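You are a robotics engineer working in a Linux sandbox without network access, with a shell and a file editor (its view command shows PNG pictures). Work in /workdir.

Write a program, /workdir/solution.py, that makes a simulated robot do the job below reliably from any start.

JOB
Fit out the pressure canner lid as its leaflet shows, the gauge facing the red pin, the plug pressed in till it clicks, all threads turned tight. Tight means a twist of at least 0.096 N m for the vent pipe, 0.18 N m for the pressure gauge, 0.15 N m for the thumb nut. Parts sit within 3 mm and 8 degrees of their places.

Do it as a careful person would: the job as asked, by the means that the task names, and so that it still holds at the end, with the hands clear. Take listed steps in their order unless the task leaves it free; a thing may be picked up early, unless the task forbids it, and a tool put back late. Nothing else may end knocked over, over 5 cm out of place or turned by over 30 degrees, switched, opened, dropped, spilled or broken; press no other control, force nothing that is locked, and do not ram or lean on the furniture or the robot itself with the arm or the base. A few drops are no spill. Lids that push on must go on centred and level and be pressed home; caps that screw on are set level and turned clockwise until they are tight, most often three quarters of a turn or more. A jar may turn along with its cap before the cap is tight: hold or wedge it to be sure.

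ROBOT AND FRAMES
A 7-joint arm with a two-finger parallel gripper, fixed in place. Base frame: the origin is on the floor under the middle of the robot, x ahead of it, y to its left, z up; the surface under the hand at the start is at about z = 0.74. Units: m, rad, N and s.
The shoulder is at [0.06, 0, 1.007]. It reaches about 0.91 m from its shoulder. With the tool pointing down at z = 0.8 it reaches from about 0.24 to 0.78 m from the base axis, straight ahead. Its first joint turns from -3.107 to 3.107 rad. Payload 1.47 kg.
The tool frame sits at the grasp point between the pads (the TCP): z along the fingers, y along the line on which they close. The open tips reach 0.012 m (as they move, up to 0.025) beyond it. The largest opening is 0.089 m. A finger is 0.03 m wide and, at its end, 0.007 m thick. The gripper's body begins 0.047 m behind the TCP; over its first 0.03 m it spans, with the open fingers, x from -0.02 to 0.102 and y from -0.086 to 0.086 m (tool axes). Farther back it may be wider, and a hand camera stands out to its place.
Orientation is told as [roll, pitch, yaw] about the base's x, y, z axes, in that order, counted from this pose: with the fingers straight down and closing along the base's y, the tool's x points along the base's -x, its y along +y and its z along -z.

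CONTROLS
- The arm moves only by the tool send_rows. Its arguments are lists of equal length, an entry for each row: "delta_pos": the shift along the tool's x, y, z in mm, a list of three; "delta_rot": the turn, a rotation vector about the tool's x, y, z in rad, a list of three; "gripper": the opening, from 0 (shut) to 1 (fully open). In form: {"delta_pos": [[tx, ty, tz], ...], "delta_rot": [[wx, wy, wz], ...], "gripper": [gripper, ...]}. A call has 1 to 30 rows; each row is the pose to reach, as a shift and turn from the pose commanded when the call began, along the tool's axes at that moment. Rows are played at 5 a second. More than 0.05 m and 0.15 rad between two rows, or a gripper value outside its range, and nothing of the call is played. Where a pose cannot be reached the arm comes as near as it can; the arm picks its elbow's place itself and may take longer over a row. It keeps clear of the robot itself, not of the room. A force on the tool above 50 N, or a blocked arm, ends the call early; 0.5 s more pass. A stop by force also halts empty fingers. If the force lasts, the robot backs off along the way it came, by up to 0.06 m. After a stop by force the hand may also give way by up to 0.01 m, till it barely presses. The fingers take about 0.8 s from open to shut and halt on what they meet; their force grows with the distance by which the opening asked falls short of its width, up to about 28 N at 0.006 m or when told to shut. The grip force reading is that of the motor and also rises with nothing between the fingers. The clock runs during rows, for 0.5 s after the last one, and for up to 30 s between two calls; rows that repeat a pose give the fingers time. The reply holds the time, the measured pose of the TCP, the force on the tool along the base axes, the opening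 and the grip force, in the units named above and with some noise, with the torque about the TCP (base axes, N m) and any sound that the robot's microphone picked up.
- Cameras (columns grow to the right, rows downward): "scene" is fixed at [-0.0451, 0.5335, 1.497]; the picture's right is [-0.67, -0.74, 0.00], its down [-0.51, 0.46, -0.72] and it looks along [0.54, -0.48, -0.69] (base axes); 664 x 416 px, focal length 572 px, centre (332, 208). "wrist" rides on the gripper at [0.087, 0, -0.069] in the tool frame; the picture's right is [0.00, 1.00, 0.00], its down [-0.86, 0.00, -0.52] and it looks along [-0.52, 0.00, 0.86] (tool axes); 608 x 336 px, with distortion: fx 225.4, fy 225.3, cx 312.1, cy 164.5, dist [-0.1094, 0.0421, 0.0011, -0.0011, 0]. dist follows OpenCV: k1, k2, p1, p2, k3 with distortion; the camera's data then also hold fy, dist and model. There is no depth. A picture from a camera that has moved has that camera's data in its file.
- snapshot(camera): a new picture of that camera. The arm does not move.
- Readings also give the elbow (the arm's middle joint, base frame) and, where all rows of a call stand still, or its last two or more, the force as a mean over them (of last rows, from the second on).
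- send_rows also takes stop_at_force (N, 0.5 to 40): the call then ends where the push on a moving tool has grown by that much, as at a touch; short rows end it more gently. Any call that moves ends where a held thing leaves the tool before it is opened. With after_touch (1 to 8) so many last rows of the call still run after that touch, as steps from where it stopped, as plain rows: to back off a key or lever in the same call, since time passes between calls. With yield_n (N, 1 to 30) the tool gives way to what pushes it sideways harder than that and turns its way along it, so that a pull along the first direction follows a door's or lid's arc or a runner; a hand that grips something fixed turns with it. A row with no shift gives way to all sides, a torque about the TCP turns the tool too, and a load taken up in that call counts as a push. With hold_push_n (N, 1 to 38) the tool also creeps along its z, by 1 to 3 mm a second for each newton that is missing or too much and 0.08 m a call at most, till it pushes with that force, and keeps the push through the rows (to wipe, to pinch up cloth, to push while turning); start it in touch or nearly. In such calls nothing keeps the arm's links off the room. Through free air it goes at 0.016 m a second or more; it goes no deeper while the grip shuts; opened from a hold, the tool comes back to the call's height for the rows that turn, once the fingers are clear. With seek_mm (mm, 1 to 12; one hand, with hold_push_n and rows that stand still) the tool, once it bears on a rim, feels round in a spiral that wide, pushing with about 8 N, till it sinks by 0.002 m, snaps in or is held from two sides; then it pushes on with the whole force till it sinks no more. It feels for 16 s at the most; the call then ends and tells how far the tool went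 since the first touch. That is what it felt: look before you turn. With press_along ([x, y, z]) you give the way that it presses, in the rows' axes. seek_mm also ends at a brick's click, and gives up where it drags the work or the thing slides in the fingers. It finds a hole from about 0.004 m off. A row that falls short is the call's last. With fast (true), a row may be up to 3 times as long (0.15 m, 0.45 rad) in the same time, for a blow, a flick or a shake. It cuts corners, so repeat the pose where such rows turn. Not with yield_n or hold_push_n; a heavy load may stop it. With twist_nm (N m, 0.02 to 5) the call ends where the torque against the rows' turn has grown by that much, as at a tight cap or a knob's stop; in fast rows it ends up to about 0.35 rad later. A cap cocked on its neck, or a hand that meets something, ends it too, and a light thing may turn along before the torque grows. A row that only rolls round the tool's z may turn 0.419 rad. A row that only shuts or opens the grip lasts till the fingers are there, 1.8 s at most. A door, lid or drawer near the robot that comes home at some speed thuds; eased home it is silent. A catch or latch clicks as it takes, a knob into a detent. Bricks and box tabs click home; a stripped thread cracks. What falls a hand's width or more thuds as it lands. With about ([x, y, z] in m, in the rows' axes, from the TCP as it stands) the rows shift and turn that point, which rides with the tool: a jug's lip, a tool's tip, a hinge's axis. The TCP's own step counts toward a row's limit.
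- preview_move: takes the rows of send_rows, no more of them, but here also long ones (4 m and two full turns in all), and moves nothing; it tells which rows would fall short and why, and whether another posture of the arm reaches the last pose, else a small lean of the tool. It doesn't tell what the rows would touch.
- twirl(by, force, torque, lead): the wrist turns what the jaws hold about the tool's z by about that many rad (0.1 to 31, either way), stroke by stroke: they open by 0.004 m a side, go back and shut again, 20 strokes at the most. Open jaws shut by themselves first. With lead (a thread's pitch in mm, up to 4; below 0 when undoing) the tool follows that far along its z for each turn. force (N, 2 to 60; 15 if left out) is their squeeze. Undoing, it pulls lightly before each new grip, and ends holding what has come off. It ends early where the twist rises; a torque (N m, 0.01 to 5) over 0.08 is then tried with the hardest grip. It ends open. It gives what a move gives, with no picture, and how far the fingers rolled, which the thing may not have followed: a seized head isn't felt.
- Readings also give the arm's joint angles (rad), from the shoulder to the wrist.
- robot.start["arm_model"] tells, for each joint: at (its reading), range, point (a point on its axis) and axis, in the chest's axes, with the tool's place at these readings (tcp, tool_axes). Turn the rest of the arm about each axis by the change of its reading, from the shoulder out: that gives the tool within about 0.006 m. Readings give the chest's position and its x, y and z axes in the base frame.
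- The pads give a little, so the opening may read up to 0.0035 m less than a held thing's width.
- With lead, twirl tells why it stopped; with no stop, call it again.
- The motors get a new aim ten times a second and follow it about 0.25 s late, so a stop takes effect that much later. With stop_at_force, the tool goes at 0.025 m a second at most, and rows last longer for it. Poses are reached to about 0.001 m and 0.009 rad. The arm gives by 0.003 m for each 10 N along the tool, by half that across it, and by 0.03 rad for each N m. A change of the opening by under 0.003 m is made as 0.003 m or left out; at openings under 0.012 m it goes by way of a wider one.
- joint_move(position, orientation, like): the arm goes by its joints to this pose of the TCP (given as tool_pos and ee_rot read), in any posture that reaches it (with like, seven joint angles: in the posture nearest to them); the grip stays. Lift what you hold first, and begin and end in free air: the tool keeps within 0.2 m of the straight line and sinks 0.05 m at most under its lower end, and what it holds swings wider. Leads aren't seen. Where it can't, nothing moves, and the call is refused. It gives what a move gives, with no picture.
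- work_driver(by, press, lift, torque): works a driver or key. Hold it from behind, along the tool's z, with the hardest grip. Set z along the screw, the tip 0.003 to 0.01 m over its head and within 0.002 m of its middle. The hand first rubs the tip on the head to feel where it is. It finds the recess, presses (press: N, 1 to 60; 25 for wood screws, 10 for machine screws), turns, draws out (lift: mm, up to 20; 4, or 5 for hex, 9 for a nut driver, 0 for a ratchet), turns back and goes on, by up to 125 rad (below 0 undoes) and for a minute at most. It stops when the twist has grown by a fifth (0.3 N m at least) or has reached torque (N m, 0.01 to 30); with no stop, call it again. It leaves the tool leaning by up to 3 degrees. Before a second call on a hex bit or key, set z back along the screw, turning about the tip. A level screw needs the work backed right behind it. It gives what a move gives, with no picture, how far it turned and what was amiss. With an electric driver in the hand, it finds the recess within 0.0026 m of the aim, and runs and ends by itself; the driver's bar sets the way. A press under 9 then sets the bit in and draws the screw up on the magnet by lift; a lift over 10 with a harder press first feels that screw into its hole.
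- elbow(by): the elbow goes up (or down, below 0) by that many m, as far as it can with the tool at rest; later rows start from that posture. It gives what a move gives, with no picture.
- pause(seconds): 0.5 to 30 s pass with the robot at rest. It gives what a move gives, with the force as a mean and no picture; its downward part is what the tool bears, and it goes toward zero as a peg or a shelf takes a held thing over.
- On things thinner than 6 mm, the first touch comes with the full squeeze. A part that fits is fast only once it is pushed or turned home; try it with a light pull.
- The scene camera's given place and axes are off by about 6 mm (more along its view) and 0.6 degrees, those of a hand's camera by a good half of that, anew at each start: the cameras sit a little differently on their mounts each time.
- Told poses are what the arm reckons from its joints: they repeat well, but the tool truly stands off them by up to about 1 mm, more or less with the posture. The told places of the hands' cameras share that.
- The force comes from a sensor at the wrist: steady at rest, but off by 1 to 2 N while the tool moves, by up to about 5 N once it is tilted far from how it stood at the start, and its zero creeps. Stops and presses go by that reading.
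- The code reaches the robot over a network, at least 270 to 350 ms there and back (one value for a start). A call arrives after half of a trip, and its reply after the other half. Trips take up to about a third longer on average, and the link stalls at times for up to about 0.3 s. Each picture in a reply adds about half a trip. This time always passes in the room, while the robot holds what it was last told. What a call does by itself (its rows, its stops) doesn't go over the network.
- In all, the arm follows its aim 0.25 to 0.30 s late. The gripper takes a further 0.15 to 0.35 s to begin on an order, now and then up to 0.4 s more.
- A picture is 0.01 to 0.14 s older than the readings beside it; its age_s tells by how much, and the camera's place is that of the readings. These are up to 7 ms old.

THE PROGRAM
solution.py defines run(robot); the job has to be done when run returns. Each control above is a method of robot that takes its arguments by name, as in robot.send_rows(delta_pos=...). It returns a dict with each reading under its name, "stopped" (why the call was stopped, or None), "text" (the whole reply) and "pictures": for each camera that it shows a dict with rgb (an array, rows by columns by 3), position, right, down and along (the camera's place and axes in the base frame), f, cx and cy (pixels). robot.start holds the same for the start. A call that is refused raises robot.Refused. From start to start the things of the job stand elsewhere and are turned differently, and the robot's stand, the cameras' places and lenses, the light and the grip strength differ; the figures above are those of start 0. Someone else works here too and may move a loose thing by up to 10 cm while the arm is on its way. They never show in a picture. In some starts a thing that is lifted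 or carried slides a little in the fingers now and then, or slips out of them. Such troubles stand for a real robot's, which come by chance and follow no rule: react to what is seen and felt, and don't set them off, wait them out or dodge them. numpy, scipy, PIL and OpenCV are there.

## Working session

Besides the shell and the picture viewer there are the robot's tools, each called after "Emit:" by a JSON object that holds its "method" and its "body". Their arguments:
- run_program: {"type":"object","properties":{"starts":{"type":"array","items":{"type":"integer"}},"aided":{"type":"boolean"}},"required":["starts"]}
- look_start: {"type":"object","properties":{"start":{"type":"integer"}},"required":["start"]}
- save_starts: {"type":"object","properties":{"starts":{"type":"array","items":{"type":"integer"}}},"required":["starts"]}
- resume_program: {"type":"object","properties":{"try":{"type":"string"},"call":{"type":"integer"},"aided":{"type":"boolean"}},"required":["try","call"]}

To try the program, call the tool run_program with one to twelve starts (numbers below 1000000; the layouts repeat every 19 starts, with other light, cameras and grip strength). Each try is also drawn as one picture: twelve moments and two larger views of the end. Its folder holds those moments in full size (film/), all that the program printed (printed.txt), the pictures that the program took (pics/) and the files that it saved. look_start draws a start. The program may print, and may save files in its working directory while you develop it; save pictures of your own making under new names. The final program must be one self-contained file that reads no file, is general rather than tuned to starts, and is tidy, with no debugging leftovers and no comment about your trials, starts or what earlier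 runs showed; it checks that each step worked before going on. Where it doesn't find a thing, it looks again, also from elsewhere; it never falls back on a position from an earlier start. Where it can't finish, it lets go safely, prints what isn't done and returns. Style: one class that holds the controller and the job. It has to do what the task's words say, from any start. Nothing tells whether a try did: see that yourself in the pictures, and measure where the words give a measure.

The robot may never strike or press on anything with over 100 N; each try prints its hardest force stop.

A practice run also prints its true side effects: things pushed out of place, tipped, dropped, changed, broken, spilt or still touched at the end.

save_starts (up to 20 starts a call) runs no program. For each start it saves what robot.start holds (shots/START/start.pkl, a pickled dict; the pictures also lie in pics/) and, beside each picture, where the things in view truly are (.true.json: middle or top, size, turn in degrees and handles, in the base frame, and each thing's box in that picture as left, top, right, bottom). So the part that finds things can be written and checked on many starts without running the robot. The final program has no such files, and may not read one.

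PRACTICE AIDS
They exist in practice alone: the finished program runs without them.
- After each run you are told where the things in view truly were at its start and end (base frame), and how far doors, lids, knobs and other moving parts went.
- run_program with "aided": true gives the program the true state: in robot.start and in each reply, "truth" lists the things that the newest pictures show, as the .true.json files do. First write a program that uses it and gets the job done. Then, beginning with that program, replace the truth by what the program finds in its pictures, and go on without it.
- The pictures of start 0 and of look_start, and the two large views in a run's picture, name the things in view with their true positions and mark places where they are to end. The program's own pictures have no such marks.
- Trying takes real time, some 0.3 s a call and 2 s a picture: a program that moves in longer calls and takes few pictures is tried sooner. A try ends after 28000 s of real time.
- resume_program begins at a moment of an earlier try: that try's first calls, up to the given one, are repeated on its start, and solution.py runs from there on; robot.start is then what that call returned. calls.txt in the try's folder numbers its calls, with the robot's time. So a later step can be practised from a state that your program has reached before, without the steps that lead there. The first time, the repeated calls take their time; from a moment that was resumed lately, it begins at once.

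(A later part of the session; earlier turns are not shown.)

```bash
cd /workdir && cat src/c_vision.py src/c2_finding.py
```

```text
# ---------------------------------------------------------------- pictures

# For TABLE ... GREY: the usual log(red / green), log(blue / green) and log brightness against the table, and their spread.
TONES = np.array([[-0.11, -0.16, -0.1], [0.25, -0.33, 0], [0.22, -0.95, -0.1], [0.9, -0.1, -0.2], [0, -0.03, -0.9], [0.01, -0.02, 0.25]], np.float32)
SPREADS = np.array([[0.025, 0.03, 0.4], [0.06, 0.11, 0.5], [0.11, 0.22, 0.5], [0.22, 0.1, 0.5], [0.045, 0.06, 0.33], [0.03, 0.035, 0.38]], np.float32)


EDGE_SPACING = {"lid": 5, "board": 5, "leaflet": 8}


def tones_of(rgb):
    logs = np.log(cv2.GaussianBlur(rgb.astype(np.float32), (0, 0), 0.9) + 10)
    return np.dstack([logs[..., 0] - logs[..., 1], logs[..., 2] - logs[..., 1], logs.mean(2)])


def colour_cast(rgb):
    """How far the camera shifts the tint of the table, which is the least red of the large things in view."""
    tints = tones_of(rgb)[::2, ::2, :2].reshape(-1, 2)
    middle = np.median(tints[tints[:, 0] < np.percentile(tints[:, 0], 8)], axis=0)
    for _ in range(6):
        middle = np.median(tints[np.linalg.norm(tints - middle, axis=1) < 0.06], axis=0)
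    return middle - TONES[TABLE, :2]


def read_view(picture, tint, mount=np.eye(4), hand=()):
    """A picture with its camera, and with each pixel's share of each colour."""
    tones = tones_of(picture["rgb"])
    tones[..., :2] -= tint
    table = (np.linalg.norm(tones[..., :2] - TONES[TABLE, :2], axis=2) < 0.05).astype(np.float32) + 1e-3
    tones[..., 2] -= cv2.blur(table * tones[..., 2], (121, 121)) / cv2.blur(table, (121, 121))
    odds = np.dstack([(1 + (((tones - tone) / spread) ** 2).sum(2) / 5) ** -4 / spread.prod() for tone, spread in zip(TONES, SPREADS)])
    shares = odds / odds.sum(2, keepdims=True)
    told = shift(*picture["position"])
    told[:3, :3] = np.transpose([picture["right"], picture["down"], picture["along"]])
    return SimpleNamespace(told=told, camera=told @ mount, hand=hand,
                           shares=np.dstack([shares, shares[..., BLACK] + 0.6 * shares[..., GREY]]),
                           rgb=cv2.GaussianBlur(picture["rgb"].astype(np.float32), (0, 0), 0.6),
                           focal=np.array([picture["f"], picture.get("fy", picture["f"])]),
                           centre=np.array([picture["cx"], picture["cy"]]), lens=picture.get("dist", [0] * 5))


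def project(view, points):
    """The pixels at which points appear, and which of them are in the picture."""
    local = apply(inverse(view.camera), points)
    depth = np.maximum(local[..., 2], 1e-3)
    x, y = local[..., 0] / depth, local[..., 1] / depth
    (k1, k2, p1, p2, k3), square = view.lens, x * x + y * y
    bend = 1 + square * (k1 + square * (k2 + square * k3))
    pixels = np.stack([x * bend + 2 * p1 * x * y + p2 * (square + 2 * x * x),
                       y * bend + 2 * p2 * x * y + p1 * (square + 2 * y * y)], -1) * view.focal + view.centre
    inside = (square < 4) & np.all((pixels > 1) & (pixels < np.array(view.rgb.shape[1::-1]) - 2), axis=-1)
    return pixels.astype(np.float32), inside


def sample(image, pixels):
    return cv2.remap(image, pixels, None, cv2.INTER_LINEAR)


def hidden(eye, points, things, hand=()):
    """Which of the points lie behind one of the things, or behind the fingers."""
    depth, ray = cast(hand, eye, points)[0], points.mean(0) - eye
    for name, pose in things.items():
        kind, back = kind_of(name), inverse(pose)
        offset = apply(pose, MIDDLES[kind]) - eye
        if np.linalg.norm(offset - np.clip(offset @ ray / (ray @ ray), 0, 1) * ray) < RADII[kind] + np.ptp(points, axis=0).max():
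            depth = np.minimum(depth, cast(SHAPES[kind], apply(back, eye), apply(back, points))[0])
    return depth < 0.995


def nearest(views, point, count):
    """The views that show a point from nearest by."""
    views = [view for view in views
             if project(view, point[None])[1][0] and not hidden(view.camera[:3, 3], point[None], {}, view.hand)[0]]
    return sorted(views, key=lambda view: np.linalg.norm(view.camera[:3, 3] - point))[:count]


def find_edges(view, kind, pose, reach, things=None, creases=False):
    """Looks across each edge of a shape for that edge in the picture, up to so many pixels away."""
    eye = view.camera[:3, 3]
    points, across, behind, ahead = outline(SHAPES[kind], pose, eye, EDGE_SPACING.get(kind, 1.5) * MM)
    keep = project(view, points)[1] & ((behind != ahead) | creases & (behind != ANY))
    keep &= ~hidden(eye, points, things or {}, view.hand)
    if not keep.any():
        return None
    points, across, behind, ahead = points[keep], across[keep], behind[keep], ahead[keep]
    pixel = np.linalg.norm(points - eye, axis=1) / view.focal[0]
    steps = np.arange(-2 * reach - 4, 2 * reach + 5) / 2
    pixels = project(view, points[:, None] + steps[:, None] * (pixel[:, None] * across)[:, None])[0]
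    rgb, shares, rows = sample(view.rgb, pixels), sample(view.shares, pixels), np.arange(len(points))
    slope = np.linalg.norm(rgb[:, 2:] - rgb[:, :-2], axis=2) / (rgb[:, 4:-4].mean((1, 2))[:, None] + 20)

    def agreement(colour, other, span):
        own, foreign = (shares[rows, span, np.minimum(c, GLOSS)] for c in (colour, other))
        return np.where((colour == ANY)[:, None], 1 - 0.8 * foreign, 0.1 + 0.9 * own)

    likely = agreement(behind, ahead, slice(0, -8)) * agreement(ahead, behind, slice(8, None))
    left, middle, right = slope[:, 2:-4], slope[:, 3:-3], slope[:, 4:-2]
    strength = likely * middle / (middle + 0.08) * (middle >= np.maximum(left, right))
    best = (strength * np.exp(-0.5 * (steps[4:-4] / reach) ** 2)).argmax(1)
    left, middle, right = left[rows, best], middle[rows, best], right[rows, best]
    miss = steps[4 + best] + np.clip(0.25 * (right - left) / np.maximum(2 * middle - left - right, 1e-6), -0.25, 0.25)
    return SimpleNamespace(points=points, across=across, pixel=pixel, miss=miss, strength=strength[rows, best],
                           colours=np.minimum(behind, ahead))


def pull(edges, centre):
    """By how many pixels a shift, and a turn about the centre, move each edge across itself."""
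    return np.hstack([edges.across, np.cross(edges.points - centre, edges.across)]) / edges.pixel[:, None]


def best_step(slopes, found, reach, leeway, strayed=0.0):
    """The robust least-squares step that brings edges to where they were found, without straying far."""
    miss, strength = (np.concatenate([getattr(edges, key) for edges in found]) for key in ("miss", "strength"))
    step = np.zeros(len(leeway))
    for scale in (reach, reach / 2, reach / 4, reach / 4):
        weights = strength ** 2 / (1 + ((miss - slopes @ step) / (scale + 0.1)) ** 2)
        step = np.linalg.solve(slopes.T * weights @ slopes + np.diag(leeway ** -2.0), slopes.T * weights @ miss - strayed / leeway ** 2)
    return step


def nudged(pose, step, centre):
    return shift(*centre + step[:3]) @ turn(*step[3:]) @ shift(*-centre) @ pose


FLAT, LEVEL, FREE = np.eye(6)[[0, 1, 5]], np.eye(6)[[0, 1, 2, 5]], np.eye(6)


def fit(views, kind, pose, freedom, reaches=(5, 4, 3, 2, 2), leeway=(3 * MM, 0.1), **options):
    """Moves a shape onto its edges in the views; returns its pose and how well its edges are then matched (0 to 1)."""
    leeway, strayed = np.abs(freedom) @ np.repeat(leeway, 3), np.zeros(len(freedom))
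    for reach in reaches:
        centre = apply(pose, MIDDLES[kind])
        found = [edges for edges in (find_edges(view, kind, pose, reach, **options) for view in views) if edges]
        if not found:
            return pose, 0.0
        slopes = np.vstack([pull(edges, centre) for edges in found]) @ freedom.T
        step = best_step(slopes, found, reach, leeway, strayed)
        pose, strayed = nudged(pose, step @ freedom, centre), strayed + step
    miss, strength = (np.concatenate([getattr(edges, key) for edges in found]) for key in ("miss", "strength"))
    return pose, float(np.mean(strength * np.exp(-0.5 * ((miss - slopes @ step) / 0.8) ** 2)))


def calibrate(views, lid, reaches=(12, 10, 8, 6, 4, 3, 2, 2, 2)):
    """Finds how the camera truly sits on the hand, as that which makes all views of the lid agree."""
    mount = np.eye(4)
    for reach in reaches:
        found, slopes = [], []
        for view in views:
            edges = find_edges(view, "lid", lid, reach)
            if edges:
                axes = np.kron(np.eye(2), view.camera[:3, :3])
                found.append(edges)
                slopes.append(np.hstack([pull(edges, lid[:3, 3]) @ FLAT.T, -pull(edges, view.camera[:3, 3]) @ axes]))
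        step = best_step(np.vstack(slopes), found, reach, np.array([5 * MM, 5 * MM, 0.1] + [4 * MM] * 3 + [0.015] * 3))
        lid, mount = nudged(lid, step[:3] @ FLAT, lid[:3, 3]), mount @ shift(*step[3:6]) @ turn(*step[6:])
        for view in views:
            view.camera = view.told @ mount
    return mount, lid


# ---------------------------------------------------------------- finding things

VOXEL = 3 * MM


def spot_lid(view):
    """The middle of the large grey disc that the table surrounds, and how plainly it shows (0 to 1)."""
    x, y = np.meshgrid(*[np.arange(-1, 1, 0.004)] * 2)
    plane = np.dstack([x, y, np.full_like(x, TABLE_TOP + 0.015)])
    pixels, inside = project(view, plane)
    shares = sample(view.shares, pixels) * inside[..., None]
    radius = 0.004 * np.hypot(*np.mgrid[-42:43, -42:43])
    disc, surround = radius < 0.125, (radius > 0.135) & (radius < 0.165)
    score = (cv2.filter2D(shares[..., GREY] + shares[..., BLACK], -1, disc / disc.sum())
             * cv2.filter2D(shares[..., TABLE], -1, surround / surround.sum()))
    return plane.reshape(-1, 3)[score.argmax()] - 0.015 * UP, score.max()


def orient_lid(view, middle):
    """The lid's pose near this middle at which its three bores and its brass stud show best."""
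    offsets = np.mgrid[-12:13:2, -12:13:2, :1].reshape(3, -1).T * MM
    marks = np.array([[*PLUG_AT, 46], [*VENT_AT, 46], [*LOCK_AT, 46], [*GAUGE_AT, 53]]) * MM
    poses = [shift(*middle) @ turn(z=yaw) for yaw in np.radians(np.arange(0, 360, 2))]
    shares = cv2.GaussianBlur(view.shares, (0, 0), 1.5)
    scores = []
    for pose in poses:
        seen = sample(shares, project(view, apply(pose, marks) + offsets[:, None])[0])
        scores.append((1 - seen[:, :3, GREY]).sum(1) + 2 * seen[:, 3, BRASS])
    yaw, offset = np.unravel_index(np.argmax(scores), np.shape(scores))
    return shift(*offsets[offset]) @ poses[yaw]


def covered(view, solids, pose=np.eye(4)):
    """The pixels of a view that these solids fill."""
    height, width = view.rgb.shape[:2]
    pixels = np.mgrid[1.5:height:4, 1.5:width:4][::-1].reshape(2, -1).T
    rays = cv2.undistortPoints(((pixels - view.centre) / view.focal)[:, None], np.eye(3), np.array(view.lens, float))[:, 0]
    camera = inverse(pose) @ view.camera
    depth = cast(solids, camera[:3, 3], apply(camera, np.c_[rays, np.ones(len(rays))]))[0]
    return cv2.resize(np.isfinite(depth).reshape(height // 4, -1).astype(np.float32), (width, height)) > 0.1


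def fuse(views, frame, low, high, lid):
    """Divides a box into voxels, each with the mean colour shares that the views show for it."""
    counts = np.ceil((np.array(high) - low) / VOXEL).astype(int)
    points = apply(frame, low + VOXEL * np.indices(counts).transpose(1, 2, 3, 0)).astype(np.float32)
    total, weights = np.zeros((*counts, ANY), np.float32), np.full(counts, 4, np.float32)
    for view in views:
        shares, on_lid = view.shares.copy(), covered(view, SHAPES["lid"][:3], lid)
        shares[on_lid, TABLE] += shares[on_lid, GREY]
        shares[on_lid, GREY], shares[on_lid, GLOSS] = 0, shares[on_lid, BLACK]
        shares[covered(view, view.hand)] = 0
        pixels, inside = project(view, points.reshape(counts[0], -1, 3))
        seen = sample(shares, pixels).reshape(total.shape)
        weight = inside.reshape(counts) / ((points - view.camera[:3, 3].astype(np.float32)) ** 2).sum(3)
        total += seen * weight[..., None]
        weights += seen[..., :GLOSS].sum(3) * weight
    shares = total / weights[..., None]
    return SimpleNamespace(frame=frame, points=points, shares=shares)


def table_outline(volume):
    """The convex outline of the table's top, as far as the voxels hold it."""
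    top = minimum_filter(volume.shares[:, :, 0, TABLE], 3) > 0.6
    return cv2.convexHull(volume.points[top, 0, :2])[:, 0]


def inset(table, points):
    """How far inside the table's outline the points lie."""
    inward = unit(np.roll(table, -1, 0) - table)[:, ::-1] * [-1, 1]
    return (points[..., :2] @ inward.T - (table * inward).sum(1)).min(-1)


def stencil(kind, attitude):
    """Voxels on the top of a shape, which should show its colours, and voxels around it, which should not."""
    surface = apply(attitude, SKINS[kind])
    reach = int(np.abs(surface[:, :2]).max() / VOXEL) + 4
    cells = np.mgrid[-reach:reach + 1, -reach:reach + 1, :1].reshape(3, -1).T
    back = inverse(attitude)
    depth, colours = cast(SHAPES[kind], apply(back, 10 * UP), apply(back, cells * VOXEL), back[:3, 2])
    cells[:, 2] = np.round(10 * (1 - np.minimum(depth, 1.1)) / VOXEL - 0.3)
    own = colours != ANY
    distance, source = distance_transform_edt(~own.reshape(2 * reach + 1, -1), return_indices=True)
    source, around = np.ravel_multi_index(source, distance.shape).ravel(), (distance.ravel() > 1) & (distance.ravel() < 3.1)
    cells[:, 2], colours = cells[source, 2], colours[source]
    weights = np.zeros(len(cells))
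    for colour in np.unique(colours):
        inner, outer = own & (colours == colour), around & (colours == colour)
        weights += (inner / inner.sum() - outer / max(outer.sum(), 1)) * np.sqrt(inner.sum())
    picks = np.flatnonzero(weights)
    picks = picks[::len(picks) // 250 + 1]
    return cells[picks], colours[picks], weights[picks] / weights[picks].clip(0).sum()


def attitudes(kind):
    """The ways in which a shape may rest, at all turns about the vertical that look different."""
    for tilt, roll, yaws in RESTING[kind]:
        for yaw in yaws:
            yield turn(z=np.radians(yaw)) @ turn(y=np.radians(tilt)) @ turn(z=np.radians(roll))


ONCE, HALF, ROUND = [0], range(0, 180, 15), range(0, 360, 20)
RESTING = {
    "board": [(0, 0, range(0, 180, 5))],
    "rest": [(0, 0, range(0, 180, 15))],
    "handle": [(0, 0, HALF), (180, 0, HALF), (90, 0, ROUND), (35, 90, ROUND)],
    "nut": [(0, 0, ONCE), (180, 0, ONCE), (90, 0, ROUND)],
    "plug": [(0, 0, ONCE), (180, 0, ONCE), (90, 0, ROUND), (55, 0, ROUND)],
    "pin": [(0, 0, ONCE), (180, 0, ONCE), (90, 0, ROUND), (70, 0, ROUND)],
    "vent pipe": [(0, 0, ONCE), (90, 0, ROUND), (63, 0, ROUND), (107, 0, ROUND)],
    "regulator": [(0, 0, ONCE), (180, 0, ONCE), (104, 0, ROUND)],
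    "ring": [(0, 0, ONCE)],
    "washer": [(0, 0, ONCE)],
    "gauge": [(0, 0, ROUND), (90, 0, ROUND), (90, 180, ROUND), (70, 0, ROUND), (110, 0, ROUND)],
}
STENCILS = {kind: [(attitude, *stencil(kind, attitude)) for attitude in attitudes(kind)] for kind in RESTING}


def guesses(volume, kind, things, table):
    """Poses at which a shape rests on something and matches the colours of the voxels, best first."""
    floors, on_table = floors_of(volume, things), inset(table, volume.points[:, :, :1]) > -0.012
    counts, found = np.array(volume.points.shape[:3]), []
    strides = ANY * np.array([counts[1] * counts[2], counts[2], 1])
    shares, showing = volume.shares.reshape(-1), {}
    for attitude, cells, colours, weights in STENCILS[kind]:
        anchor = np.argmin(np.abs(cells[:, :2]).sum(1) + 1000 * (weights < weights.max()))
        if colours[anchor] not in showing:
            showing[colours[anchor]] = np.argwhere((volume.shares[..., colours[anchor]] > 0.4) & on_table)
        spots = showing[colours[anchor]] - cells[anchor]
        spots = spots[np.all((spots[:, :2] >= 0) & (spots[:, :2] < counts[:2]), axis=1)]
        points = volume.points[0, 0, 0] + VOXEL * spots @ volume.frame[:3, :3].T
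        bottom = points[:, 2] + apply(attitude, SKINS[kind])[:, 2].min()
        resting = (bottom > floors[0][spots[:, 0], spots[:, 1]] - VOXEL) & (bottom < floors[1][spots[:, 0], spots[:, 1]] + VOXEL)
        spots, points = spots[resting], points[resting]
        scores = shares.take((spots @ strides)[:, None] + (cells @ strides + colours), mode="clip") @ weights
        for _ in range(3):
            if len(scores):
                best = scores.argmax()
                pose = volume.frame @ attitude
                pose[:3, 3] = points[best]
                found.append((scores[best], pose))
                apart = np.linalg.norm(points - points[best], axis=1) > 0.015
                scores, points = scores[apart], points[apart]
    return sorted(found, key=lambda guess: -guess[0])


def gap_to(points, things):
    """How far the points stay from the table and from these things; below zero where they are inside."""
    gaps = [points[:, 2].min() - TABLE_TOP]
    points = np.vstack([points, (points[::4] + points.mean(0)) / 2])
    for name, pose in things.items():
        local = apply(inverse(pose), points)
        if np.linalg.norm(local - MIDDLES[kind_of(name)], axis=1).min() > RADII[kind_of(name)] + 0.01:
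            continue
        gaps += [(body.normals @ local.T - body.offsets[:, None]).max(0).min() for body in SHAPES[kind_of(name)] if body.colour != ANY]
    return min(gaps)


def floors_of(volume, things):
    """The lowest and the highest ground near each column of voxels."""
    feet = volume.points[:, :, 0].reshape(-1, 3) * [1, 1, 0]
    height = np.full(len(feet), TABLE_TOP)
    for name in set(things) & {"lid", "board", "rest"}:
        back = inverse(things[name])
        depth = cast(SHAPES[name][:3], apply(back, feet.mean(0) + 100 * UP), apply(back, feet + TABLE_TOP * UP))[0]
        height = np.maximum(height, TABLE_TOP + 100 * (1 - depth))
    height = height.reshape(volume.points.shape[:2])
    return minimum_filter(height, 15), maximum_filter(height, 15)


def settle(views, kind, pose, things):
    """Fits a shape near a guessed pose, level or leaning; the match counts less if it then floats or sinks in."""
    level = fit(views, kind, pose, LEVEL, (8, 6, 4, 3, 2), things=things)
    leaning = fit(views, kind, level[0], FREE, (5, 4, 3, 2, 2), things=things)
    options = []
    for pose, match in (level, (leaning[0], 0.9 * leaning[1])):
        afloat = max(abs(gap_to(apply(pose, SKINS[kind]), things)) - 2 * MM, 0)
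        options.append((pose, match * np.exp(-(afloat / (3 * MM)) ** 2)))
    return max(options, key=lambda option: option[1])


def locate(views, volume, kind, things, table, tries=7):
    """Where a shape rests among the things already known, and how well that matches the views (0 to 1)."""
    best, tried = (None, 0.0), []
    for likeness, pose in guesses(volume, kind, things, table):
        middle = apply(pose, MIDDLES[kind])
        if len(tried) == tries or likeness < 0.15:
            break
        if sum(np.linalg.norm(middle - other) < 0.03 for other in tried) > 4 or gap_to(apply(pose, SKINS[kind]), things) < -5 * MM:
            continue
        tried.append(middle)
        pose, match = settle(nearest(views, middle, 4), kind, pose, things)
        best = max(best, (pose, match * np.sqrt(likeness)), key=lambda option: option[1])
    return best


def reconsider(views, kind, pose, things):
    """Tries every way of resting at the place of a pose; returns the pose that matches best, and its match."""
    middle, options = apply(pose, MIDDLES[kind]), []
    views, floor = nearest(views, middle, 4), apply(pose, SKINS[kind])[:, 2].min()
    for attitude in attitudes(kind):
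        trial = shift(*middle[:2] - apply(attitude, MIDDLES[kind])[:2], floor - apply(attitude, SKINS[kind])[:, 2].min()) @ attitude
        options.append(fit(views, kind, trial, LEVEL, (6, 4, 2), things=things))
    trials = [pose] + [trial for trial, _ in sorted(options, key=lambda option: -option[1])[:3]]
    return max((settle(views, kind, trial, things) for trial in trials), key=lambda option: option[1])
```

```bash
cd /workdir && cat src/c3_grasps.py src/d_motion.py devlog.py build.sh ph.py sm.py lg.sh
```

```text
# ---------------------------------------------------------------- ways to hold the parts, and where they go

ACROSS = turn(z=np.pi / 2)
YAWS = np.radians(range(0, 360, 15))
# The width between the fingers, the stretch of the frame's z that they may touch, and the frame, whose y they close along.
HOLDS = {
    "handle": [(21.5, 10, 32, ACROSS), (75, 18.5, 32, np.eye(4))],
    "nut": [(24, 0, 9.7, np.eye(4))],
    "plug": [(20, 9.5, 17.5, np.eye(4)), (8, 0, 9.5, np.eye(4))],
    "pin": [(15, 11.5, 21, np.eye(4)), (6.6, 0, 11.5, np.eye(4))],
    "vent pipe": [(22, 6.5, 16.7, np.eye(4)), (6.8, 18, 41, np.eye(4))],
    "regulator": [(17.6, 16, 38, np.eye(4)), (34, 0, 6.2, np.eye(4))],
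    "ring": [(38, 0, 9, np.eye(4))],
    "washer": [(24.4, 0, 3, np.eye(4))],
    "gauge": [(20, 38, 62, ACROSS), *[(52, -8.8, 10, DIAL @ turn(z=angle)) for angle in (0, 0.45, -0.45, 0.9, -0.9)]],
}
# The tilts, from best to worst, at which a part may be set down on the table to be taken anew.
PARKING = {"handle": (0, 15, 100), "nut": (0, 30, 97), "plug": (55, 100), "pin": (0, 100), "vent pipe": (90,),
           "regulator": (0, 25, 104), "ring": (0,), "washer": (0,), "gauge": (90,)}


def seat(at, entry, caught, lowest, home, lead=0, torque=0):
    """Heights of a part's underside above the table: where it meets its seat, surely is in, is let go at the latest, and ends."""
    return SimpleNamespace(at=np.array([*at, 0]) * MM, entry=entry * MM, caught=caught * MM, lowest=lowest * MM, home=home * MM,
                           lead=lead, torque=torque)


SEATS = {
    "handle": seat((0, 0), 72, 69, 34, 34),
    "nut": seat((0, 0), 72, 73.2, 72, 66, lead=1.25, torque=0.25),
    "plug": seat(PLUG_AT, 46, 45.2, 37, 37),
    "pin": seat(LOCK_AT, 46, 44, 42.5, 35),
    "vent pipe": seat(VENT_AT, 46, 45.2, 44, 40, lead=1.0, torque=0.16),
    "regulator": seat(VENT_AT, 82, 78, 60, 60),
    "first ring": seat(VENT_AT, 100, 96, 66.2, 66.2),
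    "second ring": seat(VENT_AT, 100, 96, 75.2, 75.2),
    "washer": seat(GAUGE_AT, 55, 52.5, 48, 46),
    "gauge": seat(GAUGE_AT, 55, 54.2, 53, 49, lead=1.25, torque=0.3),
}


@functools.cache
def grasps_of(kind):
    """Tool poses in the part's frame at which the pads cover enough of it, each with a cost."""
    found = []
    for hold, (width, low, high, frame) in enumerate(HOLDS[kind]):
        line, tip = np.arange(low + 0.25, high, 0.5)[:, None] * MM * UP, tip_depth(width * MM)
        for pitch in range(-180, 180, 10):
            centred = tool_pose(line.mean(0), 0, np.radians(pitch))
            touched = apply(inverse(centred), line) / MM
            for aside, depth in itertools.product(range(-12, 13, 4), (0, 1, 2, 3, 4.5, 6, 8, 11)):
                cover = 0.5 * np.sum((np.abs(touched[:, 0] + aside) < 14) & (touched[:, 2] < depth - 0.7))
                if cover >= min(4, 0.5 * (high - low)):
                    found.append(SimpleNamespace(
                        tool=frame @ centred @ shift(-aside * MM, 0, depth * MM - tip), way=(hold, pitch), width=width * MM,
                        opening=max(width + 7, 14) * MM, centre=apply(frame, line.mean(0)), cover=cover * MM,
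                        cost=3 * (1 - min(cover / min(high - low, 12), 1)) + abs(aside) / 20 + 0.1 * max(5 - depth, 0)))
    return found


def lean_costs(tools, grasp_corners):
    """What the tilt of these tool poses and their nearness to the table cost; infinite where they won't do."""
    tilt = np.arccos(np.clip(-tools[:, 2, 2], -1, 1))
    gap = np.einsum("nk,nck->nc", tools[:, 2, :3], grasp_corners).min(1) + tools[:, 2, 3] - TABLE_TOP
    cost = 0.8 * tilt + 5 * np.abs(tools[:, 2, 1]) + 4 * np.maximum(tilt - 1.2, 0) + 0.3 * np.maximum(3 - gap / MM, 0)
    return np.where((gap > 0.9 * MM) & (tilt < 1.45) & (np.abs(tools[:, 2, 1]) < 0.4) & (tools[:, 2, 0] > -0.72), cost, np.inf)


def ranked_grasps(kind, pose, target):
    """The grasps that suit a part both at its pose and at the target, cheapest first, with the turn about its axis."""
    grasps = grasps_of(kind)
    corners = {grasp.width: box_corners(hand_boxes(grasp.width, grasp.opening)) for grasp in {g.width: g for g in grasps}.values()}
    tools, corners = np.array([grasp.tool for grasp in grasps]), np.array([corners[grasp.width] for grasp in grasps])
    costs = np.array([grasp.cost for grasp in grasps]) + lean_costs(target @ tools, corners)
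    spins = np.radians(range(0, 360, 180 if kind in ("handle", "gauge") else 15))
    if len(spins) > 2:
        spins = spins + bearing(pose[2, :2])
    options = []
    for spin in spins:
        total = costs + lean_costs(pose @ turn(z=spin) @ tools, corners)
        options += [(total[index], index, spin) for index in np.flatnonzero(np.isfinite(total))]
    return sorted(options)


def laid(kind, attitude, spot, yaw):
    """The pose in which a part of this attitude, turned by the yaw, has its middle over a spot and just touches it."""
    points = apply(attitude, SKINS[kind])
    return shift(*spot) @ turn(z=yaw) @ shift(*-apply(attitude, MIDDLES[kind])[:2], -points[:, 2].min()) @ attitude


def swept(points):
    """The points as a hand sees them that comes straight down."""
    return np.vstack([points - rise * UP for rise in (0, 0.014, 0.028)])


# Relative to the lid, whose x points at the leaflet: the room that is searched, and the spots that are looked at for that.
WORK_PLACE = (-0.26, -0.32, 0), (0.3, 0.4, 0.09)
SCAN_SPOTS = [(0.15, 0.29), (0.02, 0.29), (-0.13, 0.27), (-0.18, 0.07), (-0.18, -0.09), (-0.13, -0.23), (0.02, -0.21), (0.15, -0.24)]
LEAFLET_BEHIND = 0.165
WALL = skin([block(10, 1200, 0, 600, GREY, at=(148, 0)), block(80, 1200, 280, 340, GREY, at=(105, 0))], 0.02)
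FINDING_ORDER = ["board", "rest", "gauge", "handle", "regulator", "vent pipe", "nut", "first ring", "second ring", "washer", "pin", "plug"]
PUSHES = (10, 18, 25, 30, 34, 38, 38)
TAPS = np.array([[0, 0, 0]] + [[radius * np.cos(angle), radius * np.sin(angle), 0]
                               for radius in (1, 2) for angle in np.arange(6) * np.pi / 3 + radius]) * MM


class Setback(Exception):
    """A step didn't work; it may be tried again."""


class CannerFitter:
    """Moves the robot, keeps track of where things are, and does the job step by step."""

    def __init__(self, robot):
        self.robot = robot
        self.reading = robot.start
        self.arm = read_arm(robot.start)
        self.opening = FULL_OPENING
        self.tint = None
        self.mount = np.eye(4)
        self.poses = {}
        self.table = None
        self.clutter = np.zeros((0, 3))
        self.held = None
        self.clicked = False
        self.failed = []
        self.done = []

    # ------------------------------------------------------------ moving

    @property
    def tool(self):
        pose = shift(*self.reading["tool_pos"])
        pose[:3, :3] = Rotation.from_euler("xyz", self.reading["ee_rot"]).as_matrix() * [-1, 1, -1]
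        return pose

    @property
    def joints(self):
        return np.array(self.reading["joint angles"])

    def note(self, reading):
        """Keeps a reading, and notices a click, or that the fingers have lost what they held."""
        self.reading = reading
        self.clicked = self.clicked or any(sound in str(reading.get("heard")) for sound in ("snap", "click"))
        if self.held and (reading["grip_width"] < self.held.width - 2.5 * MM or "left the tool" in (reading["stopped"] or "")):
            name, self.held = self.held.name, None
            self.poses[name] = shift(*self.tool[:2, 3], TABLE_TOP)
            raise Setback(f"the {name} slipped out of the fingers")

    def glide(self, goal, step=0.02, turn_step=0.1, rest=0, **guards):
        """Moves the tool along a straight line; tells whether it went all the way."""
        move = inverse(self.tool) @ goal
        offset, spin = move[:3, 3], rotation_vector(move)
        rows = int(np.clip(np.ceil(max(np.linalg.norm(offset) / step, np.linalg.norm(spin) / turn_step)), 1, 30 - rest))
        shares = np.minimum(np.arange(1, rows + rest + 1) / rows, 1)[:, None]
        self.note(self.robot.send_rows(delta_pos=(shares * offset / MM).tolist(), delta_rot=(shares * spin).tolist(),
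                                       gripper=[self.opening / FULL_OPENING] * len(shares), **guards))
        return not self.reading["stopped"] and np.linalg.norm(self.tool[:3, 3] - goal[:3, 3]) < 3 * MM

    def rise(self, height):
        self.glide(shift(z=height) @ self.tool, step=0.008)

    def grip(self, opening):
        if abs(opening - self.opening) > MM:
            self.opening = min(opening, FULL_OPENING)
            self.glide(self.tool, rest=2)
        return self.reading["grip_width"]

    def things(self, *except_for):
        return {name: pose for name, pose in self.poses.items() if name not in except_for}

    def obstacles(self, *except_for):
        points = [apply(pose, SKINS[kind_of(name)]) for name, pose in self.things(*except_for).items()]
        return np.vstack([self.clutter, apply(self.poses["leaflet"], WALL), *points])

    def arm_is_clear(self, joints, points):
        places = chain(self.arm, joints)[1]
        balls = places[5] + np.linspace(0, 1, 6)[:, None] * (places[3] - places[5])
        points = points[points[:, 2] > balls[:, 2].min() - 0.075]
        return balls[:, 2].min() > TABLE_TOP + 0.075 and not (np.linalg.norm(points[:, None] - balls, axis=2) < 0.075).any()

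    def path_is_clear(self, start, end, points, margin):
        width = self.reading["grip_width"]
        boxes = hand_boxes(width, width)
        if self.held:
            load = apply(self.held.pose, SKINS[kind_of(self.held.name)])
            boxes = np.vstack([boxes, [[load.min(0), load.max(0)]]])
        for joints in np.linspace(start, end, int(np.abs(end - start).max() / 0.05) + 3)[1:]:
            if clearance(chain(self.arm, joints)[0], boxes, points) < margin or not self.arm_is_clear(joints, points):
                return False
        return True

    def swing(self, goal, joints):
        """Moves by the joints to a pose, in halves where the robot won't do it in one go."""
        try:
            self.note(self.robot.joint_move(position=goal[:3, 3].tolist(), like=joints.tolist(),
                                            orientation=Rotation.from_matrix(goal[:3, :3] * [-1, 1, -1]).as_euler("xyz").tolist()))
        except self.robot.Refused:
            halfway = (self.joints + joints) / 2
            return np.abs(joints - halfway).max() > 0.2 and self.swing(chain(self.arm, halfway)[0], halfway) and self.swing(goal, joints)
        return not self.reading["stopped"]

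    def travel(self, goal, joints):
        """Goes to a pose by the lowest way that is clear; tells whether it got there."""
        points, here = self.obstacles(), self.tool
        for rise in (0, 0.02, 0.04, 0.06, 0.09, 0.14, 0.2, 0.28):
            height = min(here[2, 3], goal[2, 3]) + rise
            (up, first), (over, last) = aloft(self.arm, here, self.joints, height), aloft(self.arm, goal, joints, height)
            if (self.path_is_clear(first, last, points, 10 * MM)
                    and (np.allclose(up[:2], here[:2]) or self.path_is_clear(self.joints, first, points, 0.1 * MM))
                    and (over is goal or self.path_is_clear(last, joints, points, 0.1 * MM))):
                return (up is here or self.glide(up) or not self.reading["stopped"]) and self.swing(over, last) and self.glide(goal, rest=1)
        return False

    # ------------------------------------------------------------ looking

    def picture(self):
        picture = self.robot.snapshot(camera="wrist")["pictures"]["wrist"]
        if self.tint is None:
            self.tint = colour_cast(picture["rgb"])
        return read_view(picture, self.tint, self.mount, finger_solids(self.tool, self.reading["grip_width"]))

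    def look(self, target, distance, slant, others=(), name=None):
        """Takes a picture of the target, so far off the vertical, from a side that the other views don't have."""
        points, boxes = self.obstacles(), hand_boxes(FULL_OPENING, FULL_OPENING)
        sight = apply(self.poses[name], SKINS[kind_of(name)][::25]) if name else target[None] + 0.02 * UP
        options = []
        for azimuth, tilt, farther in itertools.product(np.radians(range(0, 360, 30)), np.radians([-15, 0, 15, 31, 48, 65]), (0, 0.05)):
            pose = tool_pose(target, azimuth, tilt) @ shift(*-(CAMERA_AT + (distance + farther) * CAMERA_AIM))
            ray = unit(apply(pose, CAMERA_AT) - target)
            likeness = max((ray @ unit(view.camera[:3, 3] - target) for view in others), default=0)
            options.append((8 * max(likeness - 0.7, 0) + 1.5 * abs(np.arccos(ray[2]) - slant) + 0.3 * abs(tilt) + 15 * farther, pose))
        reachable = []
        for cost, pose in sorted(options, key=lambda option: option[0]):
            if len(reachable) > 8:
                break
            if clearance(pose, boxes, points) > 12 * MM:
                cost += 2 * hidden(apply(pose, CAMERA_AT), sight, self.things(name)).mean()
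                reachable += [(cost + 0.15 * np.abs(joints - self.joints).max(), pose, joints) for joints in postures(self.arm, pose)]
        for _, pose, joints in sorted(reachable, key=lambda option: option[0]):
            if self.travel(pose, joints):
                self.grip(FULL_OPENING)
                return [self.picture()]
        return []

    def look_around(self, target, distance, count=2, name=None):
        views = []
        for _ in range(count):
            views += self.look(target, distance, 0.55, views, name)
        return views


import pickle, time, builtins
_LOG=open('log.txt','a')
def print(*a):
    builtins.print(*a,file=_LOG,flush=True)
    if str(a[0]).startswith('Stopped'): builtins.print(*a)
def _fmt(a): return ' '.join('%.1f'%x for x in np.ravel(a))
class Spy:
    def __init__(s,r): s.r=r; s.start=r.start; s.Refused=r.Refused; s.calls=0; s.last=None
    def __getattr__(s,k):
        f=getattr(s.r,k)
        def g(**kw):
            s.calls+=1
            try: x=f(**kw)
            except s.Refused as e: print(f'   [{s.calls}] REFUSED',k,str(e)[:150]); raise
            s.last=x
            if x.get('stopped') and 'stop_at_force' not in kw or x.get('heard') or k=='twirl' or 'hold_push_n' in kw or 'twist_nm' in kw:
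                print(f'   [{s.calls}] t={x["time"]:.0f}',k,'z %.1f'%(x['tool_pos'][2]*1000-740),'w %.1f'%(x['grip_width']*1000),'F',_fmt(x['wrist_force']),'M',x['moment'],'|',(x.get('stopped') or '')[:60],'|',x.get('heard') or '',x.get('fingers rolled') or '')
            return x
        return g
class Dev(CannerFitter):
    n=0; tag=''; T={}; bias=np.zeros(3)
    def log(s,*a): print(f'[{s.robot.calls} t={s.reading["time"]:.0f} p{s.n}]',*a)
    def picture(s):
        if s.n>200 or s.tag.startswith('sight') and getattr(s,'lost',0)>4: raise SystemError('too many pictures')
        v=super().picture(); r=s.robot.last; s.T={}
        for t in r.get('truth',[]):
            if t['name'] in NAMES: s.T.setdefault(NAMES[t['name']],[]).append(true_pose(t))
        pickle.dump(dict(pic=dict(r['pictures']['wrist']),truth=r.get('truth',[]),tool=s.tool,width=s.reading['grip_width'],joints=s.joints,poses=dict(s.poses),mount=s.mount,tint=s.tint,table=s.table,held=s.held and (s.held.name,s.held.pose),call=s.robot.calls,done=list(s.done),clutter=s.clutter),open(f'v_{s.n:03d}_{s.tag}.pkl','wb')); s.n+=1
        s.known=getattr(s,'known',{}); s.known.update(s.T)
        return v
    def err(s,name,pose=None,T=None):
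        k=kind_of(name); pose=s.poses.get(name) if pose is None else pose; T=T or s.T
        if pose is None: return 'UNKNOWN'
        q=inverse(s.poses['lid'])@pose; out='at '+_fmt(apply(q,MIDDLES[k])/MM)+' tilt %.0f'%np.degrees(np.arccos(np.clip(pose[2,2],-1,1)))
        if k not in T: return out
        r=min(T[k],key=lambda r:np.linalg.norm(r[:3,3]-pose[:3,3])); e=(apply(pose,MIDDLES[k])-apply(r,MIDDLES[k]))/MM; a=abs(np.degrees(np.arccos(np.clip(pose[2,2],-1,1))-np.arccos(np.clip(r[2,2],-1,1))))
        return out+f' err {_fmt(e)} {a:.0f}deg'+(' ******' if np.linalg.norm(e)>3.5 or a>10 and k not in('ring','washer') else '')
    def survey(s):
        s.tag='survey'; t0=time.time(); super().survey()
        s.log('survey %.0fs'%(time.time()-t0),'mount',_fmt(s.mount[:3,3]/MM),'clutter',len(s.clutter))
        for n in ['lid','leaflet']+FINDING_ORDER:
            e=s.err(n,T=s.known)
            if '**' in e or 'UNK' in e: print('    ',n,e)
    def search(s,name,views,middle,radius):
        r=super().search(name,views,middle,radius); s.lost=0 if r else getattr(s,'lost',0)+1; s.log('search',name,radius,len(views),'match %.2f'%LAST['locate'],s.err(name) if r else 'NOT FOUND'); return r
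    def plan(s,name,pose,targets):
        t0=time.time(); p=super().plan(name,pose,targets)
        if not p: return p
        tl=lambda T:np.degrees(np.arctan2(T[2,0],-T[2,2]))
        s.log('plan',name,'%.0f>%.0f'%tuple(np.degrees(np.arccos(np.clip([pose[2,2],targets[0][2,2]],-1,1)))),'%.1fs'%(time.time()-t0),p and f'cost {p.cost:.2f} way {p.grasp.way} at {_fmt(apply(inverse(p.grasp.tool),p.grasp.centre)/MM-[0,0,tip_depth(p.grasp.width)/MM])} pick {tl(p.pick.tool):.0f} c{p.pick.cost:.2f} place {tl(p.place.tool):.0f} c{p.place.cost:.2f} q {_fmt(p.place.joints)}'); return p
    def pick(s,name,plan,*a):
        s.tag='pick_'+name.replace(' ','_'); super().pick(name,plan,*a); s.log('picked',name,'width %.1f'%(s.held.width/MM),'match %.2f'%LAST['fit'])
    def check_hold(s,view):
        b=s.held.pose; m=super().check_hold(view); k=kind_of(s.held.name)
        s.log('hold',s.held.name,'match %.2f'%m,'shift',_fmt((apply(s.held.pose,MIDDLES[k])-apply(b,MIDDLES[k]))/MM),'rot',_fmt(np.degrees(rotation_vector(s.held.pose@inverse(b)))),s.err(s.held.name,s.tool@s.held.pose)); return m
    def follow_lid(s,views):
        b=s.poses['lid']; m=super().follow_lid(views); d=inverse(b)@s.poses['lid']
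        if np.linalg.norm(d[:3,3])>0.7*MM or m<0.3 or abs(bearing(d[:3,0]))>0.01: s.log('   lid',len(views),'match %.2f'%m,_fmt(d[:3,3]/MM),'%.2f'%np.degrees(bearing(d[:3,0])))
        return m
    def lower(s,goal,**kw):
        r=super().lower(goal,**kw)
        if s.held: s.log('   lowered: part at',_fmt((inverse(s.poses['lid'])@s.tool@s.held.pose)[:3,3]/MM),'F',_fmt(s.reading['wrist_force']))
        elif r>0.7*MM: s.log('   lowered short by %.1f'%(r/MM))
        return r
    def insert(s,name,stance): s.tag='hover_'+name.replace(' ','_'); return super().insert(name,stance)
    def sight(s,name): s.tag='sight_'+name.replace(' ','_'); return super().sight(name)
    def inspect(s,name):
        s.tag='inspect_'+name.replace(' ','_'); h=super().inspect(name); s.log('inspect',name,h if h is None else '%.1f'%(h/MM),'best %.2f'%max(LAST['fits'][-int((SEATS[name].entry+3*MM-SEATS[name].home)/0.004+1):]),s.err(name),'yaw %.1f'%np.degrees(bearing((inverse(s.poses['lid'])@s.poses[name])[:3,0]))); return h
LAST={'fits':[]}
_locate,_fit=locate,fit
def locate(*a,**k):
    r=_locate(*a,**k); LAST['locate']=r[1]; return r
def fit(*a,**k):
    r=_fit(*a,**k); LAST['fit']=r[1]
    if a[1]!='lid': LAST['fits']=LAST['fits'][-30:]+[r[1]]
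    return r
def run(robot):
    try: Dev(Spy(robot)).run()
    except SystemError as e: print('Stopped',e)
#!/bin/bash
cd /workdir
SRC="src/a_geometry.py src/b_arm.py src/c_vision.py src/c2_finding.py src/c3_grasps.py src/d_motion.py src/e_job.py"
if [ "$1" = final ]; then cat $SRC > solution.py; else cat $SRC truthpose.py devlog.py "$@" > solution.py; fi
python3 -c "import ast;ast.parse(open('solution.py').read())" && wc solution.py
from tools import *
import time,sys,os
exec(''.join(open(f'src/{f}.py').read() for f in ('a_geometry','b_arm','c_vision','c2_finding','c3_grasps','d_motion','e_job')))
exec(open('truthpose.py').read())
np.set_printoptions(suppress=True,linewidth=200,precision=3)
def vfile(run,n): return glob.glob(f'runs/{run}/v_{n:03d}_*.pkl')[0]
def state(run,n,start=None):
    v=pk(vfile(run,n)); s=int(run.split('start')[1]) if start is None else start
    st=[d for d in glob.glob('shots/*') if int(d.split('/')[1])%19==s%19][0]
    F=CannerFitter(SimpleNamespace(start=pk(st+'/start.pkl')))
    F.poses=v['poses']; F.clutter=v['clutter']; F.table=v['table']; F.mount=v['mount']; F.tint=v['tint']; F.v=v
    return F
def view_of(run,n):
    v=pk(vfile(run,n)); w=read_view(v['pic'],v['tint'],v['mount'],finger_solids(v['tool'],v['width'])); w.raw=v; return w
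def tl(T): return np.degrees(np.arctan2(T[2,0],-T[2,2]))
def say(p): return p and f'cost {p.cost:.2f} way {p.grasp.way} at {np.round(apply(inverse(p.grasp.tool),p.grasp.centre)/MM-[0,0,tip_depth(p.grasp.width)/MM],1)} pick {tl(p.pick.tool):.0f} c{p.pick.cost:.2f} place {tl(p.place.tool):.0f} c{p.place.cost:.2f} q {np.round(p.place.joints,1)}'
def show(view,items,c,half=0.03,n=330,gain=1.2,creases=False):
    c=np.array(c,float); eye=view.camera[:3,3]; a=unit(c-eye); r=unit(np.cross(a,UP)); d=np.cross(a,r); D=np.linalg.norm(c-eye)
    g=(np.arange(n)-(n-1)/2)/n*2*half
    im=cv2.remap(np.ascontiguousarray(view.raw['pic']['rgb'][...,::-1]),project(view,c+g[None,:,None]*r+g[:,None,None]*d)[0],None,cv2.INTER_CUBIC)
    im=(255*(im/255.)**(1/gain)).astype(np.uint8)
    for kind,pose in items:
        P,A,b,h=outline(SHAPES[kind],pose,eye,half/14); Q=P[(b!=h)|creases]-eye; Q=Q*D/(Q@a)[:,None]
        for x,y in zip(Q@r/2/half*n+(n-1)/2,Q@d/2/half*n+(n-1)/2): cv2.circle(im,(int(x*16),int(y*16)),14,(255,0,255),-1,cv2.LINE_AA,4)
    return im
import sys,glob,re
for d in sorted(sum([glob.glob(f'runs/{a}*') for a in sys.argv[1:]],[])):
    L=open(d+'/log.txt').read().split('\n'); print('==',d[5:],L[-2][:110] if L[-2].startswith('Stopped') else 'END '+L[-2][:22])
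    last=None; n=0
    for i,l in enumerate(L):
        if ('Trying' in l or '*****' in l and l[0]=='[' or 'thud' in l or 'crack' in l or 'NOT FOUND' in l) and n<9:
            l=l.replace('deg','').replace('Trying again:','TRY')[:120]
            if l!=last: print('  ',i+1,l); n+=1
            last=l
    taps={}
    for l in L:
        m=re.search(r'picked ([a-z ]+) width',l)
        if m: cur=m.group(1)[:7]; taps.setdefault(cur,[]).append(0)
        if 'lowered: part' in l: taps[cur][-1]+=1
    print('   taps',' '.join(f'{k}{v}'.replace(' ','') for k,v in taps.items() if v!=[1]))
#!/bin/bash
# lg.sh RUN FROM_PATTERN N
awk -v p="$2" '$0~p{f=1} f' runs/$1/log.txt | grep -v 'None$' | grep -v 'twirl.*| *|' | head -${3:-40} | sed 's/ q .*//; s/deg//' | cut -c1-150
```

```bash
cd /workdir && ./lg.sh 021_start108 'search gauge' 90; echo; cat truthpose.py; cat ed.py
```

```text
[459 t=1105 p89] search gauge 0.06 3 match 0.48 at 47.1 -198.8 27.9 tilt 90 err 0.1 0.8 0.2 0
[459 t=1105 p89] plan gauge 90>0 4.7s cost 2.46 way (1, 50) at -12.0 0.0 -4.5 pick 50 c0.30 place -40 c0.00
[468 t=1138 p90] picked gauge width 52.1 match 0.46
[472 t=1147 p91] hold gauge match 0.26 shift 0.1 0.1 0.0 rot -0.1 0.0 0.1 at 66.3 0.0 103.6 tilt 0 err -0.4 0.9 0.9 1
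[474 t=1151 p91]    lowered: part at 66.3 0.2 55.0 F 1.6 1.1 -1.9
[477 t=1157 p91]    lowered: part at 67.3 -0.4 56.7 F 1.8 0.9 -1.4
[480 t=1162 p91]    lowered: part at 66.3 -0.2 57.0 F 1.8 0.5 -1.2
[483 t=1166 p91]    lowered: part at 66.3 0.3 56.9 F 1.8 0.2 -1.4
[486 t=1170 p91]    lowered: part at 65.6 0.8 58.2 F 1.8 1.0 -1.3
[489 t=1174 p91]    lowered: part at 65.2 0.3 57.9 F 2.1 1.4 -1.4
[492 t=1179 p91]    lowered: part at 65.7 0.1 57.9 F 0.4 1.3 -1.6
[495 t=1183 p91]    lowered: part at 65.5 -0.3 58.0 F -1.0 1.4 -2.3
[498 t=1187 p91]    lowered: part at 65.8 -0.4 58.1 F -0.8 1.5 -1.6
[501 t=1191 p91]    lowered: part at 65.9 -0.4 58.3 F -1.4 0.0 -0.9
[504 t=1196 p91]    lowered: part at 66.0 0.1 58.1 F -0.8 -1.2 -0.3
[507 t=1200 p91]    lowered: part at 66.2 0.9 58.0 F -0.4 -1.6 -0.3
[510 t=1204 p91]    lowered: part at 66.5 1.3 58.1 F 0.4 -1.8 -0.6
[513 t=1208 p91]    lowered: part at 65.6 1.0 57.9 F 2.3 1.7 -1.8
[516 t=1213 p91]    lowered: part at 65.5 -0.3 58.1 F 1.7 2.4 -1.3
[519 t=1217 p91]    lowered: part at 65.6 -0.5 58.0 F -0.3 1.8 -1.2
[522 t=1221 p91]    lowered: part at 66.0 -0.7 58.5 F -1.9 -0.8 -0.8
Trying again: the gauge doesn't go into its place.
[525 t=1228 p91]    lowered: part at 68.0 -2.0 59.5 F 1.5 0.6 -1.8
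[538 t=1249 p94] search gauge 0.06 3 match 0.09 NOT FOUND
[547 t=1264 p97] search gauge 0.16 3 match 0.22 at 113.5 52.4 27.9 tilt 127 err 0.1 0.6 0.2 1
[558 t=1290 p100] search gauge 0.06 3 match 0.22 at 113.5 52.2 28.2 tilt 127 err 0.3 0.5 0.5 1
[558 t=1290 p100] plan gauge 127>90 2.6s cost 2.82 way (1, -120) at -12.0 0.0 -6.0 pick 23 c0.22 place 60 c0.00
[558 t=1290 p100] plan gauge 127>90 2.7s cost 2.69 way (1, -120) at -8.0 0.0 -6.0 pick 23 c0.29 place 60 c0.00
[558 t=1290 p100] plan gauge 127>90 1.4s cost 2.23 way (1, -40) at 4.0 0.0 -3.0 pick -3 c0.30 place -40 c0.00
[558 t=1290 p100] plan gauge 127>90 2.9s cost 2.07 way (1, -40) at 4.0 0.0 -3.0 pick -3 c0.30 place -40 c0.00
[567 t=1322 p101] picked gauge width 52.1 match 0.29
Trying again: the way is blocked.
[572 t=1334 p101]    lowered: part at 5.4 169.0 49.8 F 0.4 0.1 0.1
[584 t=1353 p104] search gauge 0.06 3 match 0.48 at 11.2 187.8 10.4 tilt 90 err -0.3 -0.4 0.7 0
[584 t=1353 p104] plan gauge 90>0 2.1s cost 2.23 way (1, 160) at 4.0 0.0 -3.0 pick -20 c0.28 place 70 c0.00
[592 t=1376 p105] picked gauge width 52.1 match 0.56
[596 t=1385 p106] hold gauge match 0.09 shift 0.0 0.0 0.0 rot 0.0 -0.0 -0.0 at 65.6 0.9 103.9 tilt 0 err -0.3 0.4 -0.7 0
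[598 t=1389 p106]    lowered: part at 66.4 -0.2 53.2 F 0.9 1.2 -1.0
   [599] t=1392 send_rows z 99.1 w 52.1 F 0.1 -0.5 3.4 M [-0.06, 0.1, 0.04] |  |  
   [600] t=1394 send_rows z 99.1 w 52.1 F 1.2 3.4 -0.7 M [0.0, 0.12, -0.03] |  |  
[610 t=1412 p108] inspect gauge 7.6 best 0.19 at 63.9 0.5 91.1 tilt 0 err -1.8 -1.3 3.0 0 ****** yaw 103.4
   [618] t=1433 send_rows z 119.2 w 19.9 F -0.2 -0.2 0.0 M [0.0, -0.01, 0.03] |  |  
   [619] t=1438 send_rows z 118.8 w 19.9 F -0.2 -0.3 -0.4 M [0.02, 0.03, 0.01] |  |  
   [624] t=1454 send_rows z 118.6 w 19.9 F -0.6 0.0 0.2 M [-0.09, -0.23, 0.02] |  |  
   [625] t=1460 send_rows z 118.1 w 19.9 F 1.4 2.4 -0.2 M [-0.01, 0.11, 0.03] |  |  
   [630] t=1475 send_rows z 117.8 w 19.9 F 0.0 0.1 0.1 M [-0.03, 0.07, 0.03] |  |  
   [631] t=1482 send_rows z 117.4 w 19.9 F -0.2 0.2 0.1 M [-0.02, -0.02, -0.01] |  |  
   [636] t=1499 send_rows z 118.1 w 19.9 F -2.4 0.2 0.3 M [-0.03, 0.02, 0.02] |  |  
   [637] t=1505 send_rows z 117.5 w 19.9 F -2.7 0.4 0.1 M [0.02, 0.03, 0.03] |  |  
   [642] t=1520 send_rows z 117.0 w 19.9 F -0.1 -0.4 0.1 M [0.01, 0.01, 0.0] |  |  
   [643] t=1527 send_rows z 116.4 w 19.9 F -0.8 -2.7 -0.2 M [0.08, -0.01, -0.02] |  |  
   [648] t=1543 send_rows z 116.8 w 19.9 F -0.5 -0.2 0.2 M [-0.14, -0.21, 0.0] |  |  
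   [649] t=1549 send_rows z 116.5 w 19.9 F 0.2 -0.1 -0.2 M [0.13, -0.02, 0.03] |  |  
   [654] t=1561 send_rows z 116.4 w 19.9 F -0.3 0.1 0.2 M [-0.23, 0.15, -0.31] | stopped in row 9: the torque grew by the amount asked; the c |  
[663 t=1576 p111] inspect gauge None best 0.19 at 63.9 0.6 90.9 tilt 0 err -1.8 -1.3 8.0 0 ****** yaw 102.7
[672 t=1591 p114] search gauge 0.06 3 match 0.00 NOT FOUND
[681 t=1606 p117] search gauge 0.16 3 match 0.07 NOT FOUND
[711 t=1650 p127] search gauge 0.42 10 match 0.11 NOT FOUND
[741 t=1695 p137] search gauge 0.42 10 match 0.09 NOT FOUND
[771 t=1745 p147] search gauge 0.42 10 match 0.05 NOT FOUND
Stopped too many pictures

NAMES={'lid handle':'handle','lock pin':'pin','regulator weight':'regulator','weight ring':'ring','gauge washer':'washer','thumb nut':'nut','safety plug':'plug','vent pipe':'vent pipe','pressure gauge':'gauge','fittings board':'board','pressure canner lid':'lid','washer rest':'rest','canner lid leaflet':'leaflet'}
def true_pose(t):
    k=NAMES[t['name']]; c=t['centre']; yaw=np.radians(t['yaw']); tilt=np.radians(t['tilt'])
    if k=='leaflet': return shift(c[0],c[1],0.74)@turn(z=yaw+np.pi/2)@shift(x=-0.072)
    h={'handle':32,'pin':22,'regulator':40,'ring':9,'washer':3,'nut':13,'plug':19,'vent pipe':42,'gauge':69,'board':27,'lid':72,'rest':15}[k]*MM
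    P=shift(*c)@turn(z=yaw)@turn(x=tilt)@turn(z={'vent pipe':np.pi/6,'handle':np.pi/2,'lid':np.pi/2,'board':np.pi/2,'gauge':-np.pi/2,'rest':np.pi/2}.get(k,0))@shift(z=-h/2)
    if t['tilt'] in (0,180) and abs(t['foot_top_z'][0]-0.74)<1e-4: P[2,3]=0.74+(h if t['tilt'] else 0)
    return P
def true_poses(truth,P):
    for t in truth:
        if t['name'] not in NAMES: continue
        k=NAMES[t['name']]; p=true_pose(t)
        if k=='ring':
            near=[n for n in ('first ring','second ring') if n in P and np.linalg.norm(P[n][:3,3]-p[:3,3])<0.005]
            free=[n for n in ('first ring','second ring') if n not in P]
            if not near+free: continue
            k=(near+free)[0]
        P[k]=p
    return P
def sub(p,pairs):
    s=open(p).read()
    for a,b in pairs:
        assert a in s,(p,a)
        s=s.replace(a,b)
    open(p,'w').write(s)
def block(p,a,b,new):
    s=open(p).read(); i=s.index(a); j=s.index(b,i) if b else len(s); open(p,'w').write(s[:i]+new+s[j:])
```

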